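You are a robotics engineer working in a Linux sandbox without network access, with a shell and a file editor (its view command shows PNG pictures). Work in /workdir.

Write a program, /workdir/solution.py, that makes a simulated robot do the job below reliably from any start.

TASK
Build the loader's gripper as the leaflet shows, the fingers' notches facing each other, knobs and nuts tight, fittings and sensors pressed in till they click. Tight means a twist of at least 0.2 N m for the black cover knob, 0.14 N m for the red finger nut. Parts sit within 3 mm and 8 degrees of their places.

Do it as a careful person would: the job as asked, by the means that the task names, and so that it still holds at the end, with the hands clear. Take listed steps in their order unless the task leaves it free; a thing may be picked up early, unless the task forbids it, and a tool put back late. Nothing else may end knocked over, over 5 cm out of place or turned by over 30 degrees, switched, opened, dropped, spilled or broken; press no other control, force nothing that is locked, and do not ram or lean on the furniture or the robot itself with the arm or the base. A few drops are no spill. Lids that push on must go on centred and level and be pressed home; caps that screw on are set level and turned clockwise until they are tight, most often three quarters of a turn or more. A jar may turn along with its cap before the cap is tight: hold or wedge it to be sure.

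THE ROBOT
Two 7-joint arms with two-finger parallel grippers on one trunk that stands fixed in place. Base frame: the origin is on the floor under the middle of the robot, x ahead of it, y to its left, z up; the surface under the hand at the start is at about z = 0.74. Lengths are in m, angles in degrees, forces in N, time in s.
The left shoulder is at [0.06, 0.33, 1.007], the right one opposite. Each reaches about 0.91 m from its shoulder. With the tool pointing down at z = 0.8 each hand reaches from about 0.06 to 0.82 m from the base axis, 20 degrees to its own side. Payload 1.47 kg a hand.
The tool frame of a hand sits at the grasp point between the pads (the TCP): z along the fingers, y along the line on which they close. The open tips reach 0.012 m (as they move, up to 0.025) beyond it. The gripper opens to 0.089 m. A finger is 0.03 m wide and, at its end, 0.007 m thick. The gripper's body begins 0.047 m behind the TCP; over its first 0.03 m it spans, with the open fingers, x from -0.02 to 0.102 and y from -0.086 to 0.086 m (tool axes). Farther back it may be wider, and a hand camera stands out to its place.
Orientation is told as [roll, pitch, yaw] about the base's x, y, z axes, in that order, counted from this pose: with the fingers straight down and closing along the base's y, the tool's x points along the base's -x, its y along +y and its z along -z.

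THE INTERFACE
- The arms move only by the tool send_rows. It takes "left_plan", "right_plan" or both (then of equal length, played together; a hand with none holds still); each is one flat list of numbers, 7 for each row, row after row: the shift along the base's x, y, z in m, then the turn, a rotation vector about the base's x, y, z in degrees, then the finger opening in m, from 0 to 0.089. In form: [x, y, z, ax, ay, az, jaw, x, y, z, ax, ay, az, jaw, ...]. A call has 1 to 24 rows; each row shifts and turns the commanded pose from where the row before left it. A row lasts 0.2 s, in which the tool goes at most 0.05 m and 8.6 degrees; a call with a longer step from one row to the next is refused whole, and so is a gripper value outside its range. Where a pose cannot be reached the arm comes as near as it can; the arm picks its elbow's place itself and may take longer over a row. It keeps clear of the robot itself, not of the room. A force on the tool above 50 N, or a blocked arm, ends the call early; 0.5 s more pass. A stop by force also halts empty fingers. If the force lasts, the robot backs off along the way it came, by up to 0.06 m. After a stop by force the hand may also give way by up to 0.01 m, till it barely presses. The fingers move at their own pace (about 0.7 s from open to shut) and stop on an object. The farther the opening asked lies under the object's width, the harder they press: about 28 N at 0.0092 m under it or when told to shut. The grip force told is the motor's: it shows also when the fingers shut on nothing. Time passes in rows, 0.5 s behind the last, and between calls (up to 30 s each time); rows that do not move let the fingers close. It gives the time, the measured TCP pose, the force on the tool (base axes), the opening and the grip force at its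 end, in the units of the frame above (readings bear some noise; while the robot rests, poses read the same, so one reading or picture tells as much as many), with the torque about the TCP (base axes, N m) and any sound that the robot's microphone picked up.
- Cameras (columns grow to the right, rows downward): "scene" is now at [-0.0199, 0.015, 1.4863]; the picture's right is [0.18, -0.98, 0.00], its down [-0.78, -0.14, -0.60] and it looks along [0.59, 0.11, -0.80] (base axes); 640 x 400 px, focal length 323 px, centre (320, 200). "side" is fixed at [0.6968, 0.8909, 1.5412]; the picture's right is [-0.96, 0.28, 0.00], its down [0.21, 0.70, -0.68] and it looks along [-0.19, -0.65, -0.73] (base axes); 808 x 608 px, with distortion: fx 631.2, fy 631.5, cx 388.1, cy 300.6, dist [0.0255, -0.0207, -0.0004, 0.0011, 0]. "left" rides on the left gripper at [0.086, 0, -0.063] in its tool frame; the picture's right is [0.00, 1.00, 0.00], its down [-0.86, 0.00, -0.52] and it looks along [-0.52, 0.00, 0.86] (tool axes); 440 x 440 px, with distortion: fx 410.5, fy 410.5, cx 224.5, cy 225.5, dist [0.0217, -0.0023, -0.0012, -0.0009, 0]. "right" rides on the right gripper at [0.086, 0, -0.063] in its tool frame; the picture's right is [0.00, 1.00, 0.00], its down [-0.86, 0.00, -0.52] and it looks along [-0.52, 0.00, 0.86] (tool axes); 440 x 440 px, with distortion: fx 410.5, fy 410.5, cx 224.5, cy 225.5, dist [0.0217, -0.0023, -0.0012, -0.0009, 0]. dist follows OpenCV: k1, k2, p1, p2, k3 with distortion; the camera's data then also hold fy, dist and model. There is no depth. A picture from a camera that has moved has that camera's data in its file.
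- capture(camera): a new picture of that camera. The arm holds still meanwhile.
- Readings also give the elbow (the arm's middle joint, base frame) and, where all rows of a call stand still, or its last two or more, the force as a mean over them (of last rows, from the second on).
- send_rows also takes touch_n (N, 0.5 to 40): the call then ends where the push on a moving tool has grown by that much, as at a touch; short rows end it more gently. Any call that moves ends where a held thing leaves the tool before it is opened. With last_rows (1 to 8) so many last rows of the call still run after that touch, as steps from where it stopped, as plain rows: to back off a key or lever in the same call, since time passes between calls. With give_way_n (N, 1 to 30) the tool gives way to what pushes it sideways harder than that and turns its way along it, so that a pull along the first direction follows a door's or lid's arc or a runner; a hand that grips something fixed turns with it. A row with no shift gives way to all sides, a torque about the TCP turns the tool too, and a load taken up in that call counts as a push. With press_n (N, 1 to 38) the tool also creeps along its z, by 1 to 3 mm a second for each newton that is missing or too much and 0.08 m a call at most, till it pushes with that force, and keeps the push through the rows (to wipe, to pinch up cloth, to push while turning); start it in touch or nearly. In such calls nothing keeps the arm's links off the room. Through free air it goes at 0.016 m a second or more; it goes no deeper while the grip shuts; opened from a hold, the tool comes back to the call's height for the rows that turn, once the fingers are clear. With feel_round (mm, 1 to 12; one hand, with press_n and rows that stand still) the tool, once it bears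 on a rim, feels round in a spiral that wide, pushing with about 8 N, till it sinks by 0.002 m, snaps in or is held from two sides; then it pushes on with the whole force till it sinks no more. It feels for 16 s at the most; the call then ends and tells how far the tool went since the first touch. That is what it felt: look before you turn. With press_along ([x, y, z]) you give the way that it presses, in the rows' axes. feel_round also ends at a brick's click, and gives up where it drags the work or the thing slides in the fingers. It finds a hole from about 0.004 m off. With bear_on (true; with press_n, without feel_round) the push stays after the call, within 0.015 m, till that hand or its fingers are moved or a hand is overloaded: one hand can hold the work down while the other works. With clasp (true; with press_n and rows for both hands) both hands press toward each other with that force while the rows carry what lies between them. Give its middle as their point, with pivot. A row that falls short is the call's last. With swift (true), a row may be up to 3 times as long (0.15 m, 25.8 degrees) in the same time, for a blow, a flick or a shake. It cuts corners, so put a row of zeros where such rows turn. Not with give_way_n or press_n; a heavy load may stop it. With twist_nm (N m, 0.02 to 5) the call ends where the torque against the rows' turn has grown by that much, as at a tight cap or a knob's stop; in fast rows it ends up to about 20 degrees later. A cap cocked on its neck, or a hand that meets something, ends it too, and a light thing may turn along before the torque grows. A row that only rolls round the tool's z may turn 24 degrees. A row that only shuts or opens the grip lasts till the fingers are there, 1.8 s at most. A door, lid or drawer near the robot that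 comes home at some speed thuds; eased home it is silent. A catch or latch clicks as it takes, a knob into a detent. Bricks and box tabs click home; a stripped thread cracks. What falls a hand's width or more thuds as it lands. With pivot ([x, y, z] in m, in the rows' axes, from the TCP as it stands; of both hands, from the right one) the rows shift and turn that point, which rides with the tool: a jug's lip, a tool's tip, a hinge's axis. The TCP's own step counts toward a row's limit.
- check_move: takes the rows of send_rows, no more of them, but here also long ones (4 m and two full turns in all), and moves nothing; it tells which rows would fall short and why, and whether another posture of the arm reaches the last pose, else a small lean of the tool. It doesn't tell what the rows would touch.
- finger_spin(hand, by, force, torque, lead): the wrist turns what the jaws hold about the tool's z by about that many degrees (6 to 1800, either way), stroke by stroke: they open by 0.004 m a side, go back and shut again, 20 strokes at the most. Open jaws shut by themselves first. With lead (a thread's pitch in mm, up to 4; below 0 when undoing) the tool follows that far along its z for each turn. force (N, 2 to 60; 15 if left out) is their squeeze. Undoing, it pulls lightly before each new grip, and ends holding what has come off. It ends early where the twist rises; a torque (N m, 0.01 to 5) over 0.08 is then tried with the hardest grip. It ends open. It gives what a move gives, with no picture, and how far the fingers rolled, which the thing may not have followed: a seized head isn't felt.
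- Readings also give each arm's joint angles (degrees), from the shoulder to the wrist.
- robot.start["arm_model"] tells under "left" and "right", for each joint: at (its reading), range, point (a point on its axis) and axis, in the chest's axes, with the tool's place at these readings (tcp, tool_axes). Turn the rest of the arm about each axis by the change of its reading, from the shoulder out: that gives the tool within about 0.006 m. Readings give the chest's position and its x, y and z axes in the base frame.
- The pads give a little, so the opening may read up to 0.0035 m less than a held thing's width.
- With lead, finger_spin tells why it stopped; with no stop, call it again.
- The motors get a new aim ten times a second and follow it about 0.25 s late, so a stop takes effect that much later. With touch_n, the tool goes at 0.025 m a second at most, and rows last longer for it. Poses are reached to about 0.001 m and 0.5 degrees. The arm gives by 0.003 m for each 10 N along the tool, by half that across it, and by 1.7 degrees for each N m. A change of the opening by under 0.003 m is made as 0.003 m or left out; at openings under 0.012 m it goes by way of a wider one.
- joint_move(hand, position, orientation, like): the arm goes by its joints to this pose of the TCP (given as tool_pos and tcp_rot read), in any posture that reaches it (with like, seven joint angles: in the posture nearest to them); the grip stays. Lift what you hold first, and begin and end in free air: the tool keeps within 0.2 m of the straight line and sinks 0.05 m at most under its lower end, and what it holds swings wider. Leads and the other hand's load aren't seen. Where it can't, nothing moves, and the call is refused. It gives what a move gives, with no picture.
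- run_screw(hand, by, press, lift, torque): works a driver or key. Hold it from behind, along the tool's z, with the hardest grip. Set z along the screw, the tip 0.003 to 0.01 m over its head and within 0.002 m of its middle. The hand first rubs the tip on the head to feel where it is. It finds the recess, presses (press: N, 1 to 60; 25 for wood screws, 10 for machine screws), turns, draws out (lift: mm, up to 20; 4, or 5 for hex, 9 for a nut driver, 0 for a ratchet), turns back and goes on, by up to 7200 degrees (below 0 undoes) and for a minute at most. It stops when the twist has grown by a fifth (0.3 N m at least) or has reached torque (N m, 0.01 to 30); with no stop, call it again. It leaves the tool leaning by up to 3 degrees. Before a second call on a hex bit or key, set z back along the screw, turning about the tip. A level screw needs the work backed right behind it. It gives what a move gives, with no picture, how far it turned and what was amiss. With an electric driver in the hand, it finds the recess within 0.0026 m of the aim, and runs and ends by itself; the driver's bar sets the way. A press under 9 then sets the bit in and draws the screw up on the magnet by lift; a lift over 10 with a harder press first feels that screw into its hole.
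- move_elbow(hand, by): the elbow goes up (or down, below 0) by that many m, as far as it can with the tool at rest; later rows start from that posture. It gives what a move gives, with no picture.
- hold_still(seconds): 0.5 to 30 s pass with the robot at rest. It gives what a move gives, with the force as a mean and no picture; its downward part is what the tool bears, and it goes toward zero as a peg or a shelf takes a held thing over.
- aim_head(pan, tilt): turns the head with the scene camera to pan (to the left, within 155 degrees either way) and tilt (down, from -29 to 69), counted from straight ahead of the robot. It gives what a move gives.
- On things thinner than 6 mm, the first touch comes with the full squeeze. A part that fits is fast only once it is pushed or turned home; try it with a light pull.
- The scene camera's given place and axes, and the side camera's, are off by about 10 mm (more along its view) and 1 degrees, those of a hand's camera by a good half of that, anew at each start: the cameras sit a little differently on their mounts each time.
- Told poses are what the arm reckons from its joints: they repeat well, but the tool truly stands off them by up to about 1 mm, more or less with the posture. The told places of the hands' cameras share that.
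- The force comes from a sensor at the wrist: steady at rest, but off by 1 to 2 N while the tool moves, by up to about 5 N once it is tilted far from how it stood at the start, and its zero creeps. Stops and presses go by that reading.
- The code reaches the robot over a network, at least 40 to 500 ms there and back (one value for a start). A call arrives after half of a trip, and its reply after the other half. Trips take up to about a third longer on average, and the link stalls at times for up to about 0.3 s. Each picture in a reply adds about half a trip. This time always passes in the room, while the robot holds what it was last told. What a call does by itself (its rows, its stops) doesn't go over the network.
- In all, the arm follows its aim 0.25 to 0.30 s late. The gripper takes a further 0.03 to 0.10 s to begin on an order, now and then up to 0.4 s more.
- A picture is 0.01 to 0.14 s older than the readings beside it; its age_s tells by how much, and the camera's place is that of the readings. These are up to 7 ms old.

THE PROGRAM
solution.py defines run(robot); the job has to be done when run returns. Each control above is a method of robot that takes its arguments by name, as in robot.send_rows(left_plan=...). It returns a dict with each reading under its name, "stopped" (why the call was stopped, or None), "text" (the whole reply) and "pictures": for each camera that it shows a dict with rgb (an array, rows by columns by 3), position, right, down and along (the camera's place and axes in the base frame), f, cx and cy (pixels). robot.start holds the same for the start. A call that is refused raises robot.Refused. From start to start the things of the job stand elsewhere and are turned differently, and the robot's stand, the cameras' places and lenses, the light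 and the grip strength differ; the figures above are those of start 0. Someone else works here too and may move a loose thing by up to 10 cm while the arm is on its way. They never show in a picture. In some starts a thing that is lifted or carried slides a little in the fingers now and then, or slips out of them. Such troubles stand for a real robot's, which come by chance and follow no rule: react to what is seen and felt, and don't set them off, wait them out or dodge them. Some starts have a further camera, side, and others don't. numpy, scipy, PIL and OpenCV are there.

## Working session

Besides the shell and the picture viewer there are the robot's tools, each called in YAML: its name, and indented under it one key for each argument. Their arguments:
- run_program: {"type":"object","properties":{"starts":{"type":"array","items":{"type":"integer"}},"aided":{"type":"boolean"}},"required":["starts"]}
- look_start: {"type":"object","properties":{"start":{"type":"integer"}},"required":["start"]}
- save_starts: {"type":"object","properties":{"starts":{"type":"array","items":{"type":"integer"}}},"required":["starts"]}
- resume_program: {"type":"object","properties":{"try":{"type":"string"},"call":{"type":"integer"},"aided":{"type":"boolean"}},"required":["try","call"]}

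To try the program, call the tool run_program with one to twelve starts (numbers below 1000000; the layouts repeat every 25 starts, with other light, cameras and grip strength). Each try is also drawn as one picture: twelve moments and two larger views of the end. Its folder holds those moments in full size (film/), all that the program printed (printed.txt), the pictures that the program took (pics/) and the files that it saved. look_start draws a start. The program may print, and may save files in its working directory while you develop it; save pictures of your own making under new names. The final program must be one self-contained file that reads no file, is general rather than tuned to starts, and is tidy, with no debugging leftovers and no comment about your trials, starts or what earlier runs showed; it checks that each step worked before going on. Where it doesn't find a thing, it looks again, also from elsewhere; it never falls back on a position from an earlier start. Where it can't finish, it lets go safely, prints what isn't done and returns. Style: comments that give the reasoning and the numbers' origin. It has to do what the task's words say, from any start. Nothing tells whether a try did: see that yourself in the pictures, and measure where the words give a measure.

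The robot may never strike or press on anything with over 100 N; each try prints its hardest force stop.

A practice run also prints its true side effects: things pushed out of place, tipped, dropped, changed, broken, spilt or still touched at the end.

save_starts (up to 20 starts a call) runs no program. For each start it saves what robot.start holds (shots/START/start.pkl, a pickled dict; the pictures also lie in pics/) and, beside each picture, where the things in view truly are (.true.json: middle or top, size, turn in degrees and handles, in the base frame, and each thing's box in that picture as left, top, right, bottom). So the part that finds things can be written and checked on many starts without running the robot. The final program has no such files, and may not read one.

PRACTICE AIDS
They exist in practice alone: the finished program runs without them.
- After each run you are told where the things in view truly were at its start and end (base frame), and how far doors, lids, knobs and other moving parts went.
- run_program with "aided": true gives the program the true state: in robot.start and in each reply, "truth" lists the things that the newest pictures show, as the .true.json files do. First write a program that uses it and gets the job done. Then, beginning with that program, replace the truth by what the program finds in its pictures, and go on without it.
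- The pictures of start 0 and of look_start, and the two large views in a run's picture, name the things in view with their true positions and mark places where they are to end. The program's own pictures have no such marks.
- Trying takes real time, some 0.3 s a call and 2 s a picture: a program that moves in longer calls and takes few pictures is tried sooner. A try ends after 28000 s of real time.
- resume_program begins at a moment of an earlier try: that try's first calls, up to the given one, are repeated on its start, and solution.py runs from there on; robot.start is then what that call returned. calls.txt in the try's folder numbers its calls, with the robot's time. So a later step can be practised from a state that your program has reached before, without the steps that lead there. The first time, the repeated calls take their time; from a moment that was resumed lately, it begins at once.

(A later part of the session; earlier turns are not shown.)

```bash
cd /workdir && n=$(grep -n "INJECT sensor" runs/030_start126/log.txt | cut -d: -f1); sed -n "$((n-8)),$((n+75))p" runs/030_start126/log.txt | cut -c1-190
```

```text
    #1269 t=1980.5 r 7 {'touch_n': 5} [ 465.2 -139.2  767.2] [-0.3, 60.0, -123.5] e [ 0.2 -0.1 -0.4] F [ 0.8 -1.3  2.9] Mz 0.13 w 0.0291 [-60  66  53 156 -25 -33 -67]
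    #1270 t=1981.5 r 1  [ 465.2 -139.3  767.2] [-0.3, 60.0, -123.5] e [ 0.2 -0.2 -0.4] F [ 0.8 -1.3  2.9] Mz 0.13 w 0.0167 [-60  66  53 156 -25 -33 -67]
    #1271 pic right
    load sensor 0.6023 [0.5503 0.6686 0.2012] [ 0.0656 -0.0078 -0.1618]
    #1272 t=1982.8 r 2  [ 464.3 -139.3  796.7] [-0.3, 60.0, -123.5] e [-0.6 -0.2  0.1] F [ 1.  -1.3  2.5] Mz 0.15 w 0.0167 [-63  61  58 158 -24 -31 -64]
    #1273 t=1983.9 r joints [-62.  49.  63. 158. -26. -17. -60.] [ 439.7 -116.7  800.9] [6.1, 50.1, -104.9] e [ 0.2 -0.3  0.1] F [ 0.5 -1.   1.7] Mz 0.04 w 0.0167 [-62  49  64 158 -24 -17 -6
    #1274 t=1985.2 r joints [-66.  39.  77. 153. -29.   9. -64.] [ 415.1 -110.7  808.9] [9.8, 32.8, -80.6] e [-0.2 -0.  -0. ] F [-0.1 -0.5  0.6] Mz -0.06 w 0.0167 [-67  39  77 153 -29   9 -6
    #1275 t=1986.1 r joints [-66.  37.  79. 152. -27.  13. -68.] [ 415.7 -111.9  809.9] [9.8, 29.6, -76.4] e [ 0.7  0.4 -0.4] F [-0.3 -0.2  0.5] Mz -0.07 w 0.0167 [-66  38  79 151 -30  14 -6
INJECT sensor 10 31 [ 418.3402 -103.6213  784.5357]
    #1276 t=1987.1 r 1  [ 415.2 -111.8  810. ] [9.8, 29.6, -76.4] e [ 0.2  0.5 -0.3] F [-0.3 -0.3  0.6] Mz -0.07 w 0.0217 [-66  38  79 151 -30  14 -66]
    #1277 t=1988.1 r 1  [ 415.  -111.8  810.2] [9.8, 29.6, -76.4] e [-0.   0.5 -0.1] F [-0.3 -0.3  0.7] Mz -0.07 w 0.0053 [-66  38  79 151 -30  14 -66]
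TROUBLE the sensor slipped out of the fingers 
    #1278 t=1989.0 l joints [-28. -44.  -8. 148.  15.  51. -41.] [ 379.7  500.  1062.1] [0.3, 31.0, -179.9] e [ 0.2 -0.3 -0.2] F [ 0.9 -0.5 -1.6] Mz 0.04 w 0.0887 [-28 -44  -8 148  15  51 -4
SLIP sensor [ 0.415  -0.1118  0.8102] [ 0.4866 -0.1052  0.7485]
    #1279 t=1990.2 r 3  [ 415.5 -112.8  850. ] [9.9, 29.6, -76.4] e [ 0.5 -0.5 -0.3] F [-0.2 -0.4  0.6] Mz -0.07 w 0.0053 [-77  38  92 151 -26  21 -66]
    #1280 t=1991.0 r joints [-77.  38.  92. 151. -26.  21. -66.] [ 415.3 -112.6  850. ] [9.8, 29.6, -76.4] e [-0.2  0.2  0. ] F [-0.2 -0.3  0.5] Mz -0.06 w 0.0053 [-77  39  92 151 -26  21 -6
  VIA
TROUBLE there is no clear way 
    #1281 t=1992.5 l joints [-28. -44.  -8. 148.  15.  51. -41.] [ 379.7  500.  1062.1] [0.3, 31.0, -179.9] e [0. 0. 0.] F [ 0.8 -0.5 -1.7] Mz 0.04 w 0.0887 [-28 -44  -8 148  15  51 -41]
    #1282 t=1993.7 r 3  [ 415.5 -112.7  890.9] [9.9, 29.6, -76.3] e [0.  0.1 0.9] F [-0.2 -0.4  0.7] Mz -0.08 w 0.0053 [-84  41 102 150 -25  29 -63]
    #1283 t=1994.6 r joints [-84.  41. 102. 150. -25.  29. -63.] [ 415.3 -112.9  891.3] [9.8, 29.6, -76.4] e [-0.2 -0.2  0.4] F [-0.2 -0.6  0.8] Mz -0.07 w 0.0053 [-84  42 102 149 -26  30 -6
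  VIA
TROUBLE there is no clear way 
    #1284 t=1996.1 l joints [-28. -44.  -8. 148.  15.  51. -41.] [ 379.7  500.  1062.1] [0.3, 31.0, -179.9] e [0. 0. 0.] F [ 0.9 -0.7 -1.9] Mz 0.05 w 0.0887 [-28 -44  -8 148  15  51 -41]
    #1285 t=1996.9 r joints [-84.  42. 102. 149. -26.  30. -62.] [ 415.3 -112.8  891.3] [9.8, 29.6, -76.4] e [0.  0.1 0. ] F [-0.3 -0.5  0.8] Mz -0.07 w 0.0053 [-84  42 102 149 -26  30 -62]
    #1286 t=1997.7 l joints [-28. -44.  -8. 148.  15.  51. -41.] [ 379.7  500.  1062. ] [0.3, 31.0, -179.9] e [ 0.   0.  -0.1] F [ 0.9 -0.6 -1.6] Mz 0.04 w 0.0887 [-28 -44  -8 148  15  51 -4
    #1287 t=1998.5 r joints [-84.  42. 102. 149. -26.  30. -62.] [ 415.3 -112.8  891.3] [9.8, 29.6, -76.4] e [0. 0. 0.] F [-0.3 -0.5  0.7] Mz -0.07 w 0.0053 [-84  42 102 149 -26  30 -62]
  VIA
TROUBLE there is no clear way 
    #1288 t=1999.8 l joints [-28. -44.  -8. 148.  15.  51. -41.] [ 379.7  500.  1062.1] [0.3, 31.0, -179.9] e [0.  0.  0.1] F [ 0.7 -0.9 -1.6] Mz 0.06 w 0.0887 [-28 -44  -8 148  15  51 -41]
    #1289 t=2000.7 r joints [-84.  42. 102. 149. -26.  30. -62.] [ 415.3 -112.8  891.3] [9.8, 29.6, -76.4] e [0. 0. 0.] F [-0.2 -0.5  0.7] Mz -0.06 w 0.0053 [-84  42 102 149 -26  30 -62]
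  VIA
TROUBLE there is no clear way 
    #1290 t=2002.2 l joints [-28. -44.  -8. 148.  15.  51. -41.] [ 379.7  500.  1062. ] [0.3, 31.0, -179.9] e [ 0.   0.  -0.1] F [ 0.9 -0.9 -1.6] Mz 0.06 w 0.0887 [-28 -44  -8 148  15  51 -4
    #1291 t=2003.0 r joints [-84.  42. 102. 149. -26.  30. -62.] [ 415.3 -112.8  891.3] [9.8, 29.6, -76.4] e [0. 0. 0.] F [-0.3 -0.5  0.7] Mz -0.07 w 0.0053 [-84  42 102 149 -26  30 -62]
    #1292 t=2003.8 l joints [-28. -44.  -8. 148.  15.  51. -41.] [ 379.7  500.  1062. ] [0.3, 31.0, -179.9] e [0. 0. 0.] F [ 0.9 -0.8 -1.7] Mz 0.06 w 0.0887 [-28 -44  -8 148  15  51 -41]
    #1293 t=2004.6 r joints [-84.  42. 102. 149. -26.  30. -62.] [ 415.3 -112.8  891.3] [9.8, 29.6, -76.4] e [0. 0. 0.] F [-0.2 -0.5  0.8] Mz -0.06 w 0.0053 [-84  42 102 149 -26  30 -62]
  VIA
TROUBLE there is no clear way 
    #1294 t=2005.9 l joints [-28. -44.  -8. 148.  15.  51. -41.] [ 379.7  500.  1062. ] [0.3, 31.0, -179.9] e [0. 0. 0.] F [ 1.  -1.  -1.5] Mz 0.07 w 0.0887 [-28 -44  -8 148  15  51 -41]
    #1295 t=2006.8 r joints [-84.  42. 102. 149. -26.  30. -62.] [ 415.3 -112.8  891.3] [9.8, 29.6, -76.4] e [0. 0. 0.] F [-0.2 -0.6  0.8] Mz -0.06 w 0.0053 [-84  42 102 149 -26  30 -62]
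  VIA
TROUBLE there is no clear way 
    #1296 t=2008.3 l joints [-28. -44.  -8. 148.  15.  51. -41.] [ 379.7  500.  1062.1] [0.3, 31.0, -179.9] e [0.  0.  0.1] F [ 0.8 -0.9 -1.6] Mz 0.07 w 0.0887 [-28 -44  -8 148  15  51 -41]
    #1297 t=2009.1 r joints [-84.  42. 102. 149. -26.  30. -62.] [ 415.3 -112.8  891.3] [9.8, 29.6, -76.4] e [0. 0. 0.] F [-0.2 -0.6  0.8] Mz -0.06 w 0.0053 [-84  42 102 149 -26  30 -62]
  VIA
TROUBLE there is no clear way 
    #1298 t=2010.7 l joints [-28. -44.  -8. 148.  15.  51. -41.] [ 379.7  500.  1062.1] [0.2, 31.0, -179.9] e [0. 0. 0.] F [ 0.7 -0.7 -1.6] Mz 0.05 w 0.0887 [-28 -44  -8 148  15  51 -41]
    #1299 t=2011.5 r joints [-84.  42. 102. 149. -26.  30. -62.] [ 415.3 -112.8  891.3] [9.8, 29.6, -76.4] e [0. 0. 0.] F [-0.2 -0.5  0.8] Mz -0.07 w 0.0053 [-84  42 102 149 -26  30 -62]
  VIA
TROUBLE there is no clear way 
    #1300 t=2012.8 l joints [-28. -44.  -8. 148.  15.  51. -41.] [ 379.7  500.  1062. ] [0.3, 31.0, -179.9] e [ 0.   0.  -0.1] F [ 1.2 -0.6 -1.5] Mz 0.04 w 0.0887 [-28 -44  -8 148  15  51 -4
    #1301 t=2013.6 r joints [-84.  42. 102. 149. -26.  30. -62.] [ 415.3 -112.8  891.3] [9.8, 29.6, -76.4] e [0. 0. 0.] F [-0.1 -0.5  0.8] Mz -0.05 w 0.0053 [-84  42 102 149 -26  30 -62]
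    #1302 t=2014.4 l joints [-28. -44.  -8. 148.  15.  51. -41.] [ 379.7  500.  1062. ] [0.3, 31.0, -179.9] e [0. 0. 0.] F [ 0.9 -0.8 -1.5] Mz 0.05 w 0.0887 [-28 -44  -8 148  15  51 -41]
    #1303 t=2015.2 r joints [-84.  42. 102. 149. -26.  30. -62.] [ 415.3 -112.8  891.3] [9.8, 29.6, -76.4] e [0. 0. 0.] F [-0.2 -0.5  0.7] Mz -0.06 w 0.0053 [-84  42 102 149 -26  30 -62]
  VIA
TROUBLE there is no clear way 
    #1304 t=2016.6 l joints [-28. -44.  -8. 148.  15.  51. -41.] [ 379.7  500.  1062.1] [0.3, 31.0, -179.9] e [0.  0.  0.1] F [ 1.  -0.6 -1.5] Mz 0.04 w 0.0887 [-28 -44  -8 148  15  51 -41]
    #1305 t=2017.4 r joints [-84.  42. 102. 149. -26.  30. -62.] [ 415.3 -112.8  891.3] [9.8, 29.6, -76.4] e [0. 0. 0.] F [-0.2 -0.5  0.7] Mz -0.06 w 0.0053 [-84  42 102 149 -26  30 -62]
    #1306 t=2018.2 l joints [-28. -44.  -8. 148.  15.  51. -41.] [ 379.7  500.  1062.1] [0.3, 31.0, -179.9] e [0. 0. 0.] F [ 1.  -0.8 -1.8] Mz 0.06 w 0.0887 [-28 -44  -8 148  15  51 -41]
    #1307 t=2019.0 r joints [-84.  42. 102. 149. -26.  30. -62.] [ 415.3 -112.8  891.3] [9.8, 29.6, -76.4] e [0. 0. 0.] F [-0.2 -0.5  0.8] Mz -0.06 w 0.0053 [-84  42 102 149 -26  30 -62]
  VIA
TROUBLE there is no clear way 
    #1308 t=2020.4 l joints [-28. -44.  -8. 148.  15.  51. -41.] [ 379.7  500.  1062.1] [0.3, 31.0, -179.9] e [0. 0. 0.] F [ 0.8 -0.9 -1.8] Mz 0.06 w 0.0887 [-28 -44  -8 148  15  51 -41]
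    #1309 t=2021.2 r joints [-84.  42. 102. 149. -26.  30. -62.] [ 415.3 -112.8  891.3] [9.8, 29.6, -76.4] e [0. 0. 0.] F [-0.2 -0.5  0.7] Mz -0.06 w 0.0053 [-84  42 102 149 -26  30 -62]
    #1310 t=2022.0 l joints [-28. -44.  -8. 148.  15.  51. -41.] [ 379.7  500.  1062.1] [0.2, 31.0, -179.9] e [0. 0. 0.] F [ 0.7 -0.9 -1.6] Mz 0.06 w 0.0887 [-28 -44  -8 148  15  51 -41]
    #1311 t=2022.8 r joints [-84.  42. 102. 149. -26.  30. -62.] [ 415.3 -112.8  891.3] [9.8, 29.6, -76.4] e [0. 0. 0.] F [-0.2 -0.5  0.7] Mz -0.06 w 0.0053 [-84  42 102 149 -26  30 -62]
  VIA
TROUBLE there is no clear way 
    #1312 t=2024.2 l joints [-28. -44.  -8. 148.  15.  51. -41.] [ 379.7  500.  1062.1] [0.2, 31.0, -179.9] e [0. 0. 0.] F [ 0.8 -0.8 -1.6] Mz 0.06 w 0.0887 [-28 -44  -8 148  15  51 -41]
    #1313 t=2025.0 r joints [-84.  42. 102. 149. -26.  30. -62.] [ 415.3 -112.8  891.3] [9.8, 29.6, -76.4] e [0. 0. 0.] F [-0.2 -0.5  0.6] Mz -0.06 w 0.0053 [-84  42 102 149 -26  30 -62]
    #1314 t=2025.8 l joints [-28. -44.  -8. 148.  15.  51. -41.] [ 379.7  500.  1062. ] [0.3, 31.0, -179.9] e [ 0.   0.  -0.1] F [ 0.9 -0.6 -1.8] Mz 0.04 w 0.0887 [-28 -44  -8 148  15  51 -4
    #1315 t=2026.6 r joints [-84.  42. 102. 149. -26.  30. -62.] [ 415.3 -112.8  891.3] [9.8, 29.6, -76.4] e [0. 0. 0.] F [-0.2 -0.5  0.7] Mz -0.06 w 0.0053 [-84  42 102 149 -26  30 -62]
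  VIA
TROUBLE there is no clear way 
    #1316 t=2027.9 l joints [-28. -44.  -8. 148.  15.  51. -41.] [ 379.7  500.  1062. ] [0.3, 31.0, -179.9] e [0. 0. 0.] F [ 0.9 -0.9 -1.7] Mz 0.07 w 0.0887 [-28 -44  -8 148  15  51 -41]
    #1317 t=2028.7 r joints [-84.  42. 102. 149. -26.  30. -62.] [ 415.3 -112.8  891.3] [9.8, 29.6, -76.4] e [0. 0. 0.] F [-0.1 -0.5  0.7] Mz -0.05 w 0.0053 [-84  42 102 149 -26  30 -62]
    #1318 t=2029.5 l joints [-28. -44.  -8. 148.  15.  51. -41.] [ 379.7  500.  1062. ] [0.3, 31.0, -179.9] e [0. 0. 0.] F [ 0.9 -0.8 -1.6] Mz 0.06 w 0.0887 [-28 -44  -8 148  15  51 -41]
    #1319 t=2030.4 r joints [-84.  42. 102. 149. -26.  30. -62.] [ 415.3 -112.8  891.3] [9.8, 29.6, -76.4] e [0. 0. 0.] F [-0.1 -0.6  0.7] Mz -0.06 w 0.0053 [-84  42 102 149 -26  30 -62]
  VIA
TROUBLE there is no clear way 
    #1320 t=2031.7 l joints [-28. -44.  -8. 148.  15.  51. -41.] [ 379.7  500.  1062. ] [0.3, 31.0, -179.9] e [0. 0. 0.] F [ 0.9 -0.9 -1.5] Mz 0.06 w 0.0887 [-28 -44  -8 148  15  51 -41]
    #1321 t=2032.5 r joints [-84.  42. 102. 149. -26.  30. -62.] [ 415.3 -112.8  891.3] [9.8, 29.6, -76.4] e [0. 0. 0.] F [-0.1 -0.5  0.6] Mz -0.05 w 0.0053 [-84  42 102 149 -26  30 -62]
    #1322 t=2033.3 l joints [-28. -44.  -8. 148.  15.  51. -41.] [ 379.7  500.  1062.1] [0.3, 31.0, -179.9] e [0.  0.  0.1] F [ 0.8 -0.9 -1.7] Mz 0.07 w 0.0887 [-28 -44  -8 148  15  51 -41]
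```

```bash
cd /workdir && awk '/^STEP 14/,0' runs/030_start132/log.txt | grep -E "STEP|HUNT|relocate|TROUBLE|SLIP|INJECT|pressed|sits|heard|left [0-9]|plan" | cut -c1-260; grep -h "pressed" runs/030_start*/log.txt | awk '{print $2,$3,$NF}' | tr '\n' ';'
```

```text
STEP 14 left sensor at #1478 call 1477 real 2642
  plan right 8.574 60 [0.5699 0.0296 0.758 ] 0.029
INJECT sensor 30 31 [569.83    29.5277 826.7318]
TROUBLE the sensor slipped out of the fingers 
SLIP sensor [0.5503 0.0331 0.8463] [ 0.3529 -0.2431  0.7485]
  HUNT sensor 0.14 merit 0.9877 [570.1476  29.8674 781.0717] from [569.8576  29.7881 826.9664] tipped 88.34 [1524, 1528, 1531] [0.811  0.7817 0.8077]
  HUNT sensor 0.025 merit 1.008 [570.2535  29.6615 780.7456] from [570.1476  29.8674 781.0717] tipped 88.13 [1535, 1537, 1539] [0.7479 0.7223 0.7644]
    sits left sensor 0.7514 [-0.7843  0.3509  0.7642] [0.3389 0.8725 0.0075]
    pressed True 1.078 [0.3 0.3 1.9]
    sits left sensor 0.7241 [-0.5003  0.2561  0.7886] [ 0.4351 -0.1319  0.007 ]
STEP 15 right sensor at #1548 call 1547 real 2762
  relocate right shove 2.428 0 0 [ 0.6727 -0.0067  0.7485] [ 0.6884 -0.0646  0.7485] 0
  relocate right shove 1.126 8.538e-07 8.538e-07 [ 0.6879 -0.0615  0.7485] [ 0.7032 -0.0035  0.7485] 0
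  relocate right shove 2.322 8.538e-07 8.538e-07 [ 0.6863 -0.031   0.7485] [0.6965 0.0077 0.7485] 0
  relocate left  9.911 0 0 [ 0.6948 -0.0004  0.7485] [0.45   0.     0.7485] 0
  plan right 7.17 60 [ 0.5703 -0.1304  0.758 ] 0.029
    left 4 [-1.1123 -0.2257 -0.    ] 1.608 [ 2.1 -0.2  0.6]
    sits right sensor 0.7204 [ 0.6374 -0.1997  1.3269] [-0.1999 -1.3985  0.0082]
    #1672 t=3233.4 r 4  [ 570.9 -129.3  825.5] [-0.1, 0.1, -164.9] e [ 1.1  0.6 10.8] F [-7.2 -2.8 19.1] Mz -0.01 w 0 [ 22  25   0 109   0  46   6] heard: snap
    pressed True 0.7999 [-7.2 -2.8 19.1]
    sits right sensor 0.7903 [-0.4373 -0.1244 -0.4456] [-0.4865  0.4176  0.0018]
True -0.4169 18.7];True -0.6374 23.9];True -0.1621 16.2];True -0.289 20.1];True -0.8643 19.1];True -0.4159 24.2];True -0.3448 21.2];True -0.3278 19.6];True 0.7107 21.2];True -0.3669 19.7];True 0.854 19.2];True 1.085 17.3];True -0.4472 ];True -0.386 19.3];True -0.4331 21.1];True -0.7371 22.6];True -0.3678 18.4];True -0.04727 18.2];True 0.07428 20.5];True -0.3041 21.1];True 0.3923 15.7];True 0.4647 ];True -1.115 20.7];True -1.066 24.1];True -0.8324 16.9];True 0.1969 19.6];True 0.467 21.2];True -0.2097 23.1];True 1.031 20.3];True 0.7241 19.2];True 0.6979 21.8];True 0.8057 18.9];True -0.01668 15.7];True 1.245 13.9];True -0.5304 22.2];True -0.6771 25.2];True 1.078 1.9];True 0.7999 19.1];
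```

```bash
cd /workdir && ls && wc -l src/*.py && cat tools/build.py && cat tools/lost.sh && cat tools/p.py
```

```text
backup_016.py
backup_018.py
backup_021.py
backup_025.py
backup_final_a.py
exp
pics
runs
shots
solution.py
src
src_018_backup
src_027_backup
start0
tools
v
    15 src/00_head.py
    34 src/05_dev.py
   100 src/10_base.py
   175 src/20_shape.py
   167 src/25_parts.py
   146 src/30_view.py
   207 src/40_see.py
   294 src/50_scene.py
   191 src/55_hunt.py
   244 src/60_arm.py
   322 src/70_plan.py
   714 src/80_job.py
  2609 total
import glob,sys
# usage: build.py [--final] [--state file] [--stop n] [extra.py]
a=sys.argv[1:]; final='--final' in a
txt=''.join(open(f).read() for f in sorted(glob.glob('/workdir/src/*.py'))+[x for x in a if x.endswith('.py')])
if final: txt=''.join(l.replace('  #FINAL','') for l in txt.splitlines(True) if not l.rstrip().endswith('#DEV'))
else: txt=''.join(l for l in txt.splitlines(True) if not l.rstrip().endswith('#FINAL'))
if '--state' in a: txt+=f"DEV['state']={open(a[a.index('--state')+1],'rb').read()!r}\n"
if '--stop' in a: txt+=f"DEV['stop']={int(a[a.index('--stop')+1])}\n"
open('/workdir/solution.py','w').write(txt); compile(txt,'solution.py','exec'); print(len(txt.splitlines()),'lines')
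#!/bin/bash
# lost.sh rundir step KIND "x,y,z (mm, lost)" "x,y (refuge)" [stop]
cat > /tmp/lost.py <<F

_restore = dev_restore
def dev_restore(job):
    _restore(job)
    for a in job.arms: a.read(job.robot.start); a.aim = a.tool; a.jaw = min(a.width, WIDE_OPEN)
    job.scene.forget(min(job.scene.loose($3), key=lambda t: np.linalg.norm(t.middle[:2] - ($5))))
    job.scene.lost = Thing($3, pose(np.array(($4)) * MM - $3.middle))
    job.recover()
    return True
F
python3 tools/build.py --state $1/state$2.z --stop ${6:-$(($2+1))} /tmp/lost.py
import re
def sub(f, old, new, count=1):
    s=open('/workdir/src/'+f).read()
    assert s.count(old)>=1, (f, old[:80])
    assert count==0 or s.count(old)==count, (f, s.count(old), old[:80])
    open('/workdir/src/'+f,'w').write(s.replace(old,new))
def between(f, start, end, new):
    s=open('/workdir/src/'+f).read()
    assert s.count(start)==1, (f, s.count(start), start)
    i=s.index(start); j=s.index(end,i+len(start)) if end else len(s)
    open('/workdir/src/'+f,'w').write(s[:i]+new+s[j:])
```

```bash
cd /workdir && sed -n 1,420p src/80_job.py
```

```text
# --------------------------------------------------------------------------
# The job
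# --------------------------------------------------------------------------

LOOKING_DOWN = 31  # the pitch at which a hand's camera looks straight down
THREAD_LEAD = {KNOB: 1.25 * MM, NUT: 1.0 * MM}  # M8 and M6
# Openings relative to a part's width: a grip of about 12 N, the full 28 N, and room to turn round it.
LIGHT, FIRM, CLEAR = 4 * MM, 12 * MM, 9 * MM


def eye_pose(target, distance, yaw, pitch=LOOKING_DOWN):
    """The tool pose whose camera looks at the target from that distance."""
    axes = tool_axes(yaw, pitch)
    return pose(np.array(target) - axes @ apply(CAMERA, (0, 0, distance)), axes)


class Load:
    """A part in the hand: its pose in the tool frame, the opening that holds it, and where it can be put back."""

    def __init__(self, kind, local, width, refuge):
        self.kind, self.local, self.width, self.refuge = kind, local, width, refuge
        self.lean = None  # of the hand at the first look


class Job:
    def __init__(self, robot):
        self.robot = robot
        self.arms = [Arm(robot, hand) for hand in HANDS]
        self.scene = None
        self.steps = leaflet_steps()
        self.surveys = 0

    @property
    def clicked(self):
        """Whether a click was heard since the last part came to its place."""
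        return any(arm.clicked for arm in self.arms)

    # ---- getting about

    def travel(self, arm, target, jaw=None):
        """Goes to the target; where no direct way is clear, by way of a plain posture in front of the shoulder."""
        if not self.go_direct(arm, target, jaw):
            plain = pose((0.45, 0.2 * arm.side, TABLE + 0.2), tool_axes(180))
            log("  VIA")  #DEV
            if not (self.go_direct(arm, plain, None) and self.go_direct(arm, target, jaw)):
                raise Trouble("there is no clear way")

    def go_direct(self, arm, target, jaw):
        """Goes by way of the postures between, as high as the map asks for; False if there is no such way."""
        joints, short = arm.kinematics.solve([target], spare=3)
        if short[0] > MM:
            raise Trouble("a pose is out of reach")
        distance, _ = apart(arm.aim, target)
        count = int(max(2, distance / 0.012, np.abs(joints[0] - arm.joints).max() / 4)) + 1
        postures = np.linspace(arm.joints, joints[0], count)
        path, shares = arm.kinematics.forward(np.radians(postures))[0], np.linspace(0, 1, count)
        for end, wanted, weights in ((0, arm.aim, 1 - shares), (-1, target, shares)):  # the model is a little off
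            shift, twist = wanted[:3, 3] - path[end, :3, 3], turn_vector(wanted[:3, :3] @ path[end, :3, :3].T)
            path[:, :3, 3] += np.outer(weights, shift)
            path[:, :3, :3] = turn(np.outer(weights, twist)) @ path[:, :3, :3]
        if self.scene:
            path, postures = self.clear_path(arm, path, postures, jaw)
        if path is None:
            return False
        if path[0, 2, 3] > arm.aim[2, 3] + 2 * MM:
            arm.move(path[0], 0.02)
        if jaw is not None and abs(jaw - arm.jaw) > 0.1 * MM:
            arm.set_jaw(jaw)
        arm.follow_postures(path, postures)
        if path[-1, 2, 3] > target[2, 3] + 0.1 * MM:
            arm.follow([target], shift=0.015)
        return True

    def clear_path(self, arm, path, postures, jaw):
        """Lifts a path over what is in its way. Tall things stand at the back, where the arm
        cannot reach over them, so there the path draws back toward the robot instead."""
        heights = self.scene.heights()
        widths = sorted(round(w, 3) for w in (arm.jaw, arm.jaw if jaw is None else jaw))
        points = np.concatenate(hand_points(*([round(arm.width, 3)] * 2 if arm.load else widths)))[::2]
        if arm.load:
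            points = np.r_[points, apply(arm.load.local, arm.load.kind.skin[::11])]
        best = (np.inf, None, None)
        for back, aside in [(0, 0), *itertools.product((0.05, 0.11, 0.2), (0, 0.5, -0.5))]:
            detour = path.copy()
            detour[:, :2, 3] += np.outer(np.clip(path[:, 0, 3] - 0.5, 0, back), (-1, aside))
            out, home = arm.line(path[0], detour[0], 0.012), arm.line(detour[-1], path[-1], 0.012)
            detour = np.array([path[0], *out, *detour[1:], *home])
            detour[:, 2, 3] = heights.safe_levels(detour, points)
            near = np.pad(postures, ((len(out), len(home)), (0, 0)), "edge")
            joints, short = arm.kinematics.solve(detour, 0, near)
            # The model is good to 6 mm, so a path that falls short by that much is a last choice.
            cost = detour[:, 2, 3].max() - path[[0, -1], 2, 3].max() + back + 40 * short.max()
            if cost < best[0] and short.max() < 8 * MM and arm.kinematics.bulge(joints) < 6 * MM:
                best = (cost, detour, joints)
            if best[0] < 0.07:
                break
        return best[1:]

    @staticmethod
    def parking(arm):
        return eye_pose((0.42, 0.5 * arm.side, TABLE), 0.42, 180)

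    def park(self, arm):
        if apart(arm.aim, self.parking(arm))[0] > 0.02:
            self.travel(arm, self.parking(arm), WIDE_OPEN)

    def make_way(self, arm):
        for other in self.arms:
            if other is not arm:
                self.park(other)

    # ---- looking

    def unfold(self, arm):
        """From the start posture, with the elbow out, to the one with the elbow up."""
        target = self.parking(arm)
        joints = arm.kinematics.solve([target])[0][0]
        if not arm.move_by_joints(target, joints):
            arm.follow([pose(target[:3, 3], arm.aim[:3, :3])])
            if not arm.move_by_joints(target, joints):
                self.travel(arm, target)

    def sweep(self, arm, shift=(0, 0), yaw=180):
        """Six views of this arm's half of the mat; from 0.42 m up each covers 0.45 m square."""
        self.make_way(arm)
        views = []
        for x, y in ((0.42, 0.5), (0.75, 0.5), (0.75, 0.28), (0.75, 0.06), (0.42, 0.06), (0.42, 0.28)):
            target = eye_pose((x + shift[0], (y + shift[1]) * arm.side, TABLE), 0.42, yaw)
            if apart(arm.aim, target)[0] > 0.01:
                self.travel(arm, target, WIDE_OPEN)
            views.append(arm.look())
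        return views

    def sight_body(self, arm, body):
        """Views of the body from several sides, which also calibrate this hand's camera."""
        self.make_way(arm)
        middle = apply(body, BODY.middle)
        sightings = []
        for distance, way in ((0.34, 0), (0.25, 1), (0.25, -1)):
            ways = np.array(list(itertools.product((65, 45, 25), (5, 15, 25, 35, 45))))
            options = [eye_pose(middle, distance, 180 + way * turned, pitch) for turned, pitch in ways]
            costs = arm.kinematics.strain(options) + (ways @ (-1, 1) / 25 if way else np.abs(ways[:, 1] - 30) / 10)
            if not np.isfinite(costs.min()):
                continue
            self.travel(arm, options[costs.argmin()])
            view = arm.look()
            support, T = body_sighting(view, body)
            if support > 0.55:
                T = fit(view, BODY.shape, T, pose(middle), (10, 10, 10, 3, 3, 3), 2 * MM)
                sightings.append((arm.hand, view.told, inverse(view.pose) @ T))
            log("sighting", arm.hand, support)  #DEV
        if len(sightings) < 2:
            raise Trouble(f"the {arm.hand} camera does not make out the body")
        return sightings

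    def survey(self):
        for arm in self.arms:
            self.unfold(arm)
        for shift in ((0, 0), (-0.06, -0.08)):
            views = {arm: self.sweep(arm, shift) for arm in self.arms}
            support, seen = max((find_body(view) for own in views.values() for view in own), key=lambda entry: entry[0])
            if support > 0.35:
                break
        else:
            raise Trouble("the gripper's body was not found")
        body = flat_pose(*seen[:2, 3], TABLE, yaw_of(seen))
        sightings = [entry for arm in self.arms[::-1] for entry in self.sight_body(arm, body)]
        body, mounts = calibrate(sightings, body)
        self.scene = Scene(body)
        for arm in self.arms:
            arm.mount = mounts[arm.hand]
            for view in views[arm]:
                view.remount(arm.mount)
        self.take_stock([view for own in views.values() for view in own])

    def take_stock(self, views):
        self.scene.things = [thing for thing in self.scene.things if thing.fixed]
        for view in views:
            self.scene.notice(view, LOOSE_KINDS + WOODEN_KINDS, newer=False)
        for view in views:
            self.scene.carve(view)
        log("stock", *[f"\n  {t.kind.name} {t.merit:.2f} {(t.middle * 1000).round()} {yaw_of(t.pose):.0f}" for t in sorted(self.scene.things, key=lambda t: t.kind.name)])  #DEV

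    def view_of(self, arms, target, least, pitches, near=None, unlike=()):
        """Looks at a target from at least that far, at the first pitch that suits, in a pose
        like `near` and from another side than the views `unlike`. Gives the arm and the view."""
        heights = self.scene.heights()
        options, costs = [], []
        for extra, rank, yaw in itertools.product((0, 0.05, 0.1, 0.18), range(len(pitches)), range(0, 360, 15)):
            options.append(eye_pose(target, least + extra, yaw, pitches[rank]))
            costs.append(extra * 20 + rank + (0 if near is None else apart(options[-1], near)[1] / 120))
        options, points = np.array(options), np.concatenate(hand_points(WIDE_OPEN, WIDE_OPEN))[::2]
        costs = np.where(heights.gaps(heights.wide, options, points) > 0.012, costs, np.inf)
        sight_lines = -(options @ CAMERA)[:, :3, 2]
        rays = target + sight_lines[:, None] * np.arange(0.02, 0.12, 0.005)[:, None]
        costs += 0.5 * Stack(self.scene.solids()).contains(rays).sum(1)
        for view in unlike:
            costs += 10 * np.exp(-np.linalg.norm(sight_lines + view.pose[:3, 2], axis=1) / 0.4)
        costs = np.array([costs + arm.kinematics.strain(options) for arm in arms])
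        if not np.isfinite(costs.min()):
            raise Trouble("there is no room to look from")
        which, option = np.unravel_index(costs.argmin(), costs.shape)
        arm = arms[which]
        self.make_way(arm)
        self.travel(arm, options[option], WIDE_OPEN)
        return arm, arm.look()

    def look_over(self, thing, plan, least, pitches):
        """Looks down on where a thing was seen and updates the scene; gives what is found of its kind."""
        arms, near = ([plan.arm], thing.pose @ plan.grasp.taking) if plan else (self.arms, None)
        _, view = self.view_of(arms, (*thing.middle[:2], self.scene.level), least, pitches, near)
        found = self.scene.notice(view)
        self.scene.carve(view)
        return [other for other in found if other.kind is thing.kind]

    def choose(self, step):
        """The known part that suits the step best: plainly seen, on the step's side, and free to take."""
        side = np.sign(step.place(self.scene)[1, 3] - self.scene.body.pose[1, 3])
        known, choices = self.scene.loose(step.kind), []
        for thing in sorted(known, key=lambda thing: -side * thing.middle[1] - 3 * min(thing.merit, 0.4)):
            plan = plan_for(self.scene, self.arms, thing, step)
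            if plan.final:
                return thing, plan
            choices.append((thing, plan))
        return min(choices, key=lambda choice: 1 + choice[1].shoves if choice[1] else 3)

    def restock(self, kind):
        """Surveys the mat anew for a part that is missing, from other places each time."""
        self.surveys += 1
        shift = ((0.05, -0.08), (-0.05, 0.06), (0, 0))[self.surveys % 3]
        views = [view for arm in self.arms for view in self.sweep(arm, shift)]
        self.take_stock(views)
        if not self.scene.loose(kind):
            spots = [spot for view in views for spot in self.scene.strays(view, kind)
                     if 0.25 < spot[0] < self.scene.body.pose[0, 3] + 0.3 and abs(spot[1]) < 0.65]
            log("strays", np.array(spots))  #DEV
            if spots:  # it may be there, but not in its usual rest
                self.scene.lost = Thing(kind, pose(spots[self.surveys % len(spots)]))
            raise Trouble(f"no {kind.name} is to be seen lying on the mat")

    def locate(self, step):
        """A part for the step, freshly seen from near by, and the plan for it."""
        for _ in range(4):
            if not self.scene.loose(step.kind):
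                self.restock(step.kind)
            thing, plan = self.choose(step)
            # From 0.4 m the view takes in the 10 cm by which someone may have moved the part.
            found = (self.look_over(thing, plan, 0.2 + step.kind.radius, (LOOKING_DOWN, 42))
                     or self.look_over(thing, plan, 0.4, (20, 42, LOOKING_DOWN)))
            if found:
                thing = min(found, key=lambda other: np.linalg.norm(other.middle - thing.middle))
                plan = plan_for(self.scene, self.arms, thing, step)
                if not plan:
                    self.scene.lost = thing
                    raise Trouble(f"no way was found to take the {step.kind.name}")
                return thing, plan
            if thing in self.scene.things:
                self.scene.things.remove(thing)
        raise Trouble(f"no {step.kind.name} was found where it had been seen")

    def hunt(self):
        """Looks for the lost part from three sides: from near by if its whereabouts are in the
        scene, else from far enough to take in where it may have bounced. True if it shows."""
        scene, lost = self.scene, self.scene.lost
        # A right pose has a merit of about 1, a wrong one up to 0.7. From afar a hint will do.
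        target, distance, reach, least = lost.middle, 0.18 + 0.8 * lost.kind.radius, 0.025, 0.72
        if lost not in scene.things:
            target[2], distance, reach, least = scene.heights().exact[cells_of(target)], 0.33, 0.14, 0.58
        arm, view = self.view_of(self.arms, target, distance, (LOOKING_DOWN, 42, 20))
        views = [view]
        for _ in range(2):
            views.append(self.view_of([arm], target, distance, (0, 60, 10, 20), unlike=views)[1])
        for view in views:
            view.pose = inverse(scene.reckoning_error(view, target)) @ view.pose
        scene.things = [thing for thing in scene.things if thing is not lost]
        log_hunt(scene, views, lost, reach)  #DEV
        found = Hunt(scene, lost.kind, views).find(lost, reach)
        log("  HUNT", lost.kind.name, reach, "merit", found.merit, found.middle * 1000, "from", lost.middle * 1000, "tipped", found.kind.tipped_by(found.pose[2, :3]), [v.number for v in views], np.array([support_of(v, found.shape, found.pose, scene.solids())[0] for v in views]))  #DEV
        if found.merit < least:
            return False
        scene.lost = found
        scene.things.append(found)
        return True

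    @staticmethod
    def see_load(arm, view):
        """Measures how the part lies in the fingers; True if it has slid since the last look.

        Between flat pads it can slide along their two sides, and turn. One camera misjudges
        distance by millimetres, so it cannot tell the two sides apart; but a part's weight and
        the pushes on it are upright. So it is free to the side only as far as the hand has pitched.
        """
        load, shape = arm.load, arm.load.kind.shape
        pads, known = arm.tool @ pose((0, 0, tip_reach(load.width) - 6 * MM)), arm.tool @ load.local
        lean, slid = np.degrees(np.arctan2(-arm.tool[2, 0], -arm.tool[2, 2])), False
        if load.lean is None:  # the first look, with the part still on the mat
            T = fit(view, shape, known, pads, (1, 1.5, 0.3, 0.2, 0.2, 0.4), 2.5 * MM)
            support, load.lean = support_of(view, shape, T)[0], lean
        else:
            T = fit(view, shape, known, pads, (0.2, 0.3, 0.2, 0.1, 0.1, 0.1), 1 * MM)
            support = support_of(view, shape, T)[0]
            upright = nudged(pads, (0, 0, 0, 0, (lean + load.lean) / 2, 0))
            slack = (0.15 + abs(lean - load.lean) / 60, 0.5, 4, 0.2, 4, 0.2)
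            starts = [(0, 0, z, 0, pitch, 0) for z in (0, 3, -3, 6) for pitch in (0, -7, 7)]
            better, free = best_fit(view, shape, known, upright, slack, 2 * MM, starts)
            change = inverse(pads) @ free @ inverse(known) @ pads  #DEV
            log("    free", load.kind.name, support, better, change[:3, 3] * 1000, turn_vector(change[:3, :3]), "SLID" * bool(better > support + 0.15))  #DEV
            # A slide of 1 mm takes about half of the edges off their places; chance gains far less.
            if better > support + 0.15:
                T, support, slid = free, better, True
        change = inverse(pads) @ T @ inverse(known) @ pads  #DEV
        log("    load", load.kind.name, support, change[:3, 3] * 1000, turn_vector(change[:3, :3]))  #DEV
        log_fit(view, load.kind, T)  #DEV
        if support < 0.4:
            raise Trouble(f"it does not show how the {load.kind.name} lies in the fingers")
        load.local = inverse(arm.tool) @ T
        return slid

    def see_place(self, arm, view, step):
        """Gives the error of the arm's own reckoning, as the body shows it; updates the step's rack."""
        scene = self.scene
        held = [(arm.load.kind.shape, arm.tool @ arm.load.local)] if arm.load else []
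        error = scene.reckoning_error(view, step.place(scene)[:3, 3], held)
        if step.parent:
            # A rack slides along its slot at a touch, and takes along what sits on its post.
            rack = step.parent.thing
            riders = [other.thing for other in self.steps if other.parent is step.parent and other.thing]
            stack = Stack([(thing.kind.shape, inverse(rack.pose) @ thing.pose) for thing in [rack] + riders])
            others, T = scene.solids([rack] + riders, error) + held, error @ rack.pose
            starts = [(x, 0, 0, 0, 0, 0) for x in (0, -2.5, 2.5)]
            support, T = best_fit(view, stack, T, T, (1.5, 0.7, 0, 0, 0, 0.5), 2 * MM, starts, others)
            if support < 0.4:  # hidden; where it was last seen is the better guess
                return error
            move = inverse(error) @ T @ inverse(rack.pose)
            for thing in [rack] + riders:
                thing.pose = move @ thing.pose
            T = fit(view, RACK.shape, T, T, (0.4, 0.4, 0, 0, 0, 0.2), 0.7 * MM, scene.solids([rack], error) + held)
            log("    rack", support, (inverse(error @ rack.pose) @ T)[:3, 3] * 1000, "at", (inverse(step.parent.place(scene)) @ inverse(error) @ T)[:3, 3] * 1000)  #DEV
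            log_fit(view, RACK, T)  #DEV
            rack.pose = inverse(error) @ T
        return error

    # ---- handling

    def pick(self, thing, plan):
        arm, grasp, kind, width = plan.arm, plan.grasp, thing.kind, plan.grasp.width
        self.make_way(arm)
        tool = thing.pose @ grasp.taking
        tips = apply(tool, hand_points(width, width)[0])[:, 2].min()
        gap = max(0.03, apply(thing.pose, kind.skin)[:, 2].max() + 0.012 - tips)
        self.scene.misses.append(tool)  # until it has worked, so that a retry takes another grasp
        self.travel(arm, raised(tool, gap), grasp.opening)
        view = arm.look()  #DEV
        support, T = self.scene.refit(view, thing)  #DEV
        support, T = self.scene.refit(arm.look(), thing)  #FINAL
        log("    pregrasp", kind.name, support, (T - thing.pose)[:3, 3] * 1000, yaw_of(T) - yaw_of(thing.pose))  #DEV
        log_fit(view, kind, T)  #DEV
        if support < (0.3 if thing.tumbled else 0.45) or apart(T, thing.pose)[0] > 5 * MM:
            raise Trouble(f"the {kind.name} is no longer where it was seen")
        thing.pose, tool = T, T @ grasp.taking
        arm.move(arm.corrected(raised(tool, gap - 0.018)), 0.01)
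        self.reach_down(arm, tool)
        arm.set_jaw(width - FIRM)
        if not -5 * MM < arm.width - width < 2 * MM + 4 * MM * (not plan.final):
            raise Trouble(f"the fingers missed the {kind.name}")
        self.scene.misses.pop()
        self.scene.forget(thing)
        if kind is COVER and not thing.tumbled and thing.middle[2] > self.scene.level + 0.01:
            self.scene.things.append(Thing(TRESTLE, flat_pose(*thing.middle[:2], self.scene.level, yaw_of(T))))
        local = inverse(arm.tool) @ tool @ inverse(grasp.local)
        arm.load = Load(kind, local, arm.width, plan.goal if thing.tumbled else T)
        if plan.final:
            self.see_load(arm, arm.look())

    def reach_down(self, arm, tool):
        if arm.move(arm.corrected(tool), 2 * MM, touch_n=5):
            if arm.tool[2, 3] > tool[2, 3] + 2 * MM:
                raise Trouble("a finger met something on its way down")
            arm.rise(0.7 * MM)

    def let_go(self, arm):
        """Gives the Thing that was the arm's load."""
        load, arm.load = arm.load, None
        arm.set_jaw(arm.width + RELEASE + 1.5 * MM)
        return Thing(load.kind, arm.tool @ load.local)

    def set_down(self, arm, goal):
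        """Puts the load on the mat, by touch; without a goal, on whatever lies straight below."""
        if goal is None:
            arm.move(raised(arm.aim, self.scene.level - arm.aim[2, 3]), 4 * MM, touch_n=3)
        elif np.greater(apart(arm.aim, tool := goal @ inverse(arm.load.local)), (0.005, 3)).any():
            self.travel(arm, raised(tool, 0.018))
            arm.move(raised(tool, -8 * MM), 1.5 * MM, touch_n=3)
        thing = self.let_go(arm)
        self.scene.things.append(thing)
        arm.rise(0.04)
        return thing

    def shove(self, thing, plan):
        arm, tool, shift = plan.arm, thing.pose @ plan.grasp.taking, (plan.goal - thing.pose)[:3, 3]
        self.make_way(arm)
        self.scene.misses.append(tool)  # should the part stay where it is, the next push will be another
        self.travel(arm, raised(tool, 0.025), 0.0)
        self.reach_down(arm, tool)
        arm.move(shifted(arm.aim, shift), 5 * MM, touch_n=12)  # far more than any part takes to slide
        thing.pose = shifted(thing.pose, (arm.tool - tool)[:3, 3] * (1, 1, 0))
        arm.move(shifted(arm.aim, -4 * MM * unit(shift)))
        arm.rise(0.04)

    def relocate(self, thing, plan):
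        """Brings a thing to a stop on its way; gives its record there."""
        log("  relocate", plan.arm.hand, "shove" * bool(plan.shoves), plan.cost, tilt_of(thing.pose @ plan.grasp.taking), tilt_of(plan.goal @ plan.grasp.local), thing.middle, apply(plan.goal, thing.kind.middle), thing.kind.tipped_by(plan.goal[2, :3]))  #DEV
        if plan.shoves:
            self.shove(thing, plan)
            return thing
        self.pick(thing, plan)
        return self.set_down(plan.arm, plan.goal)
```

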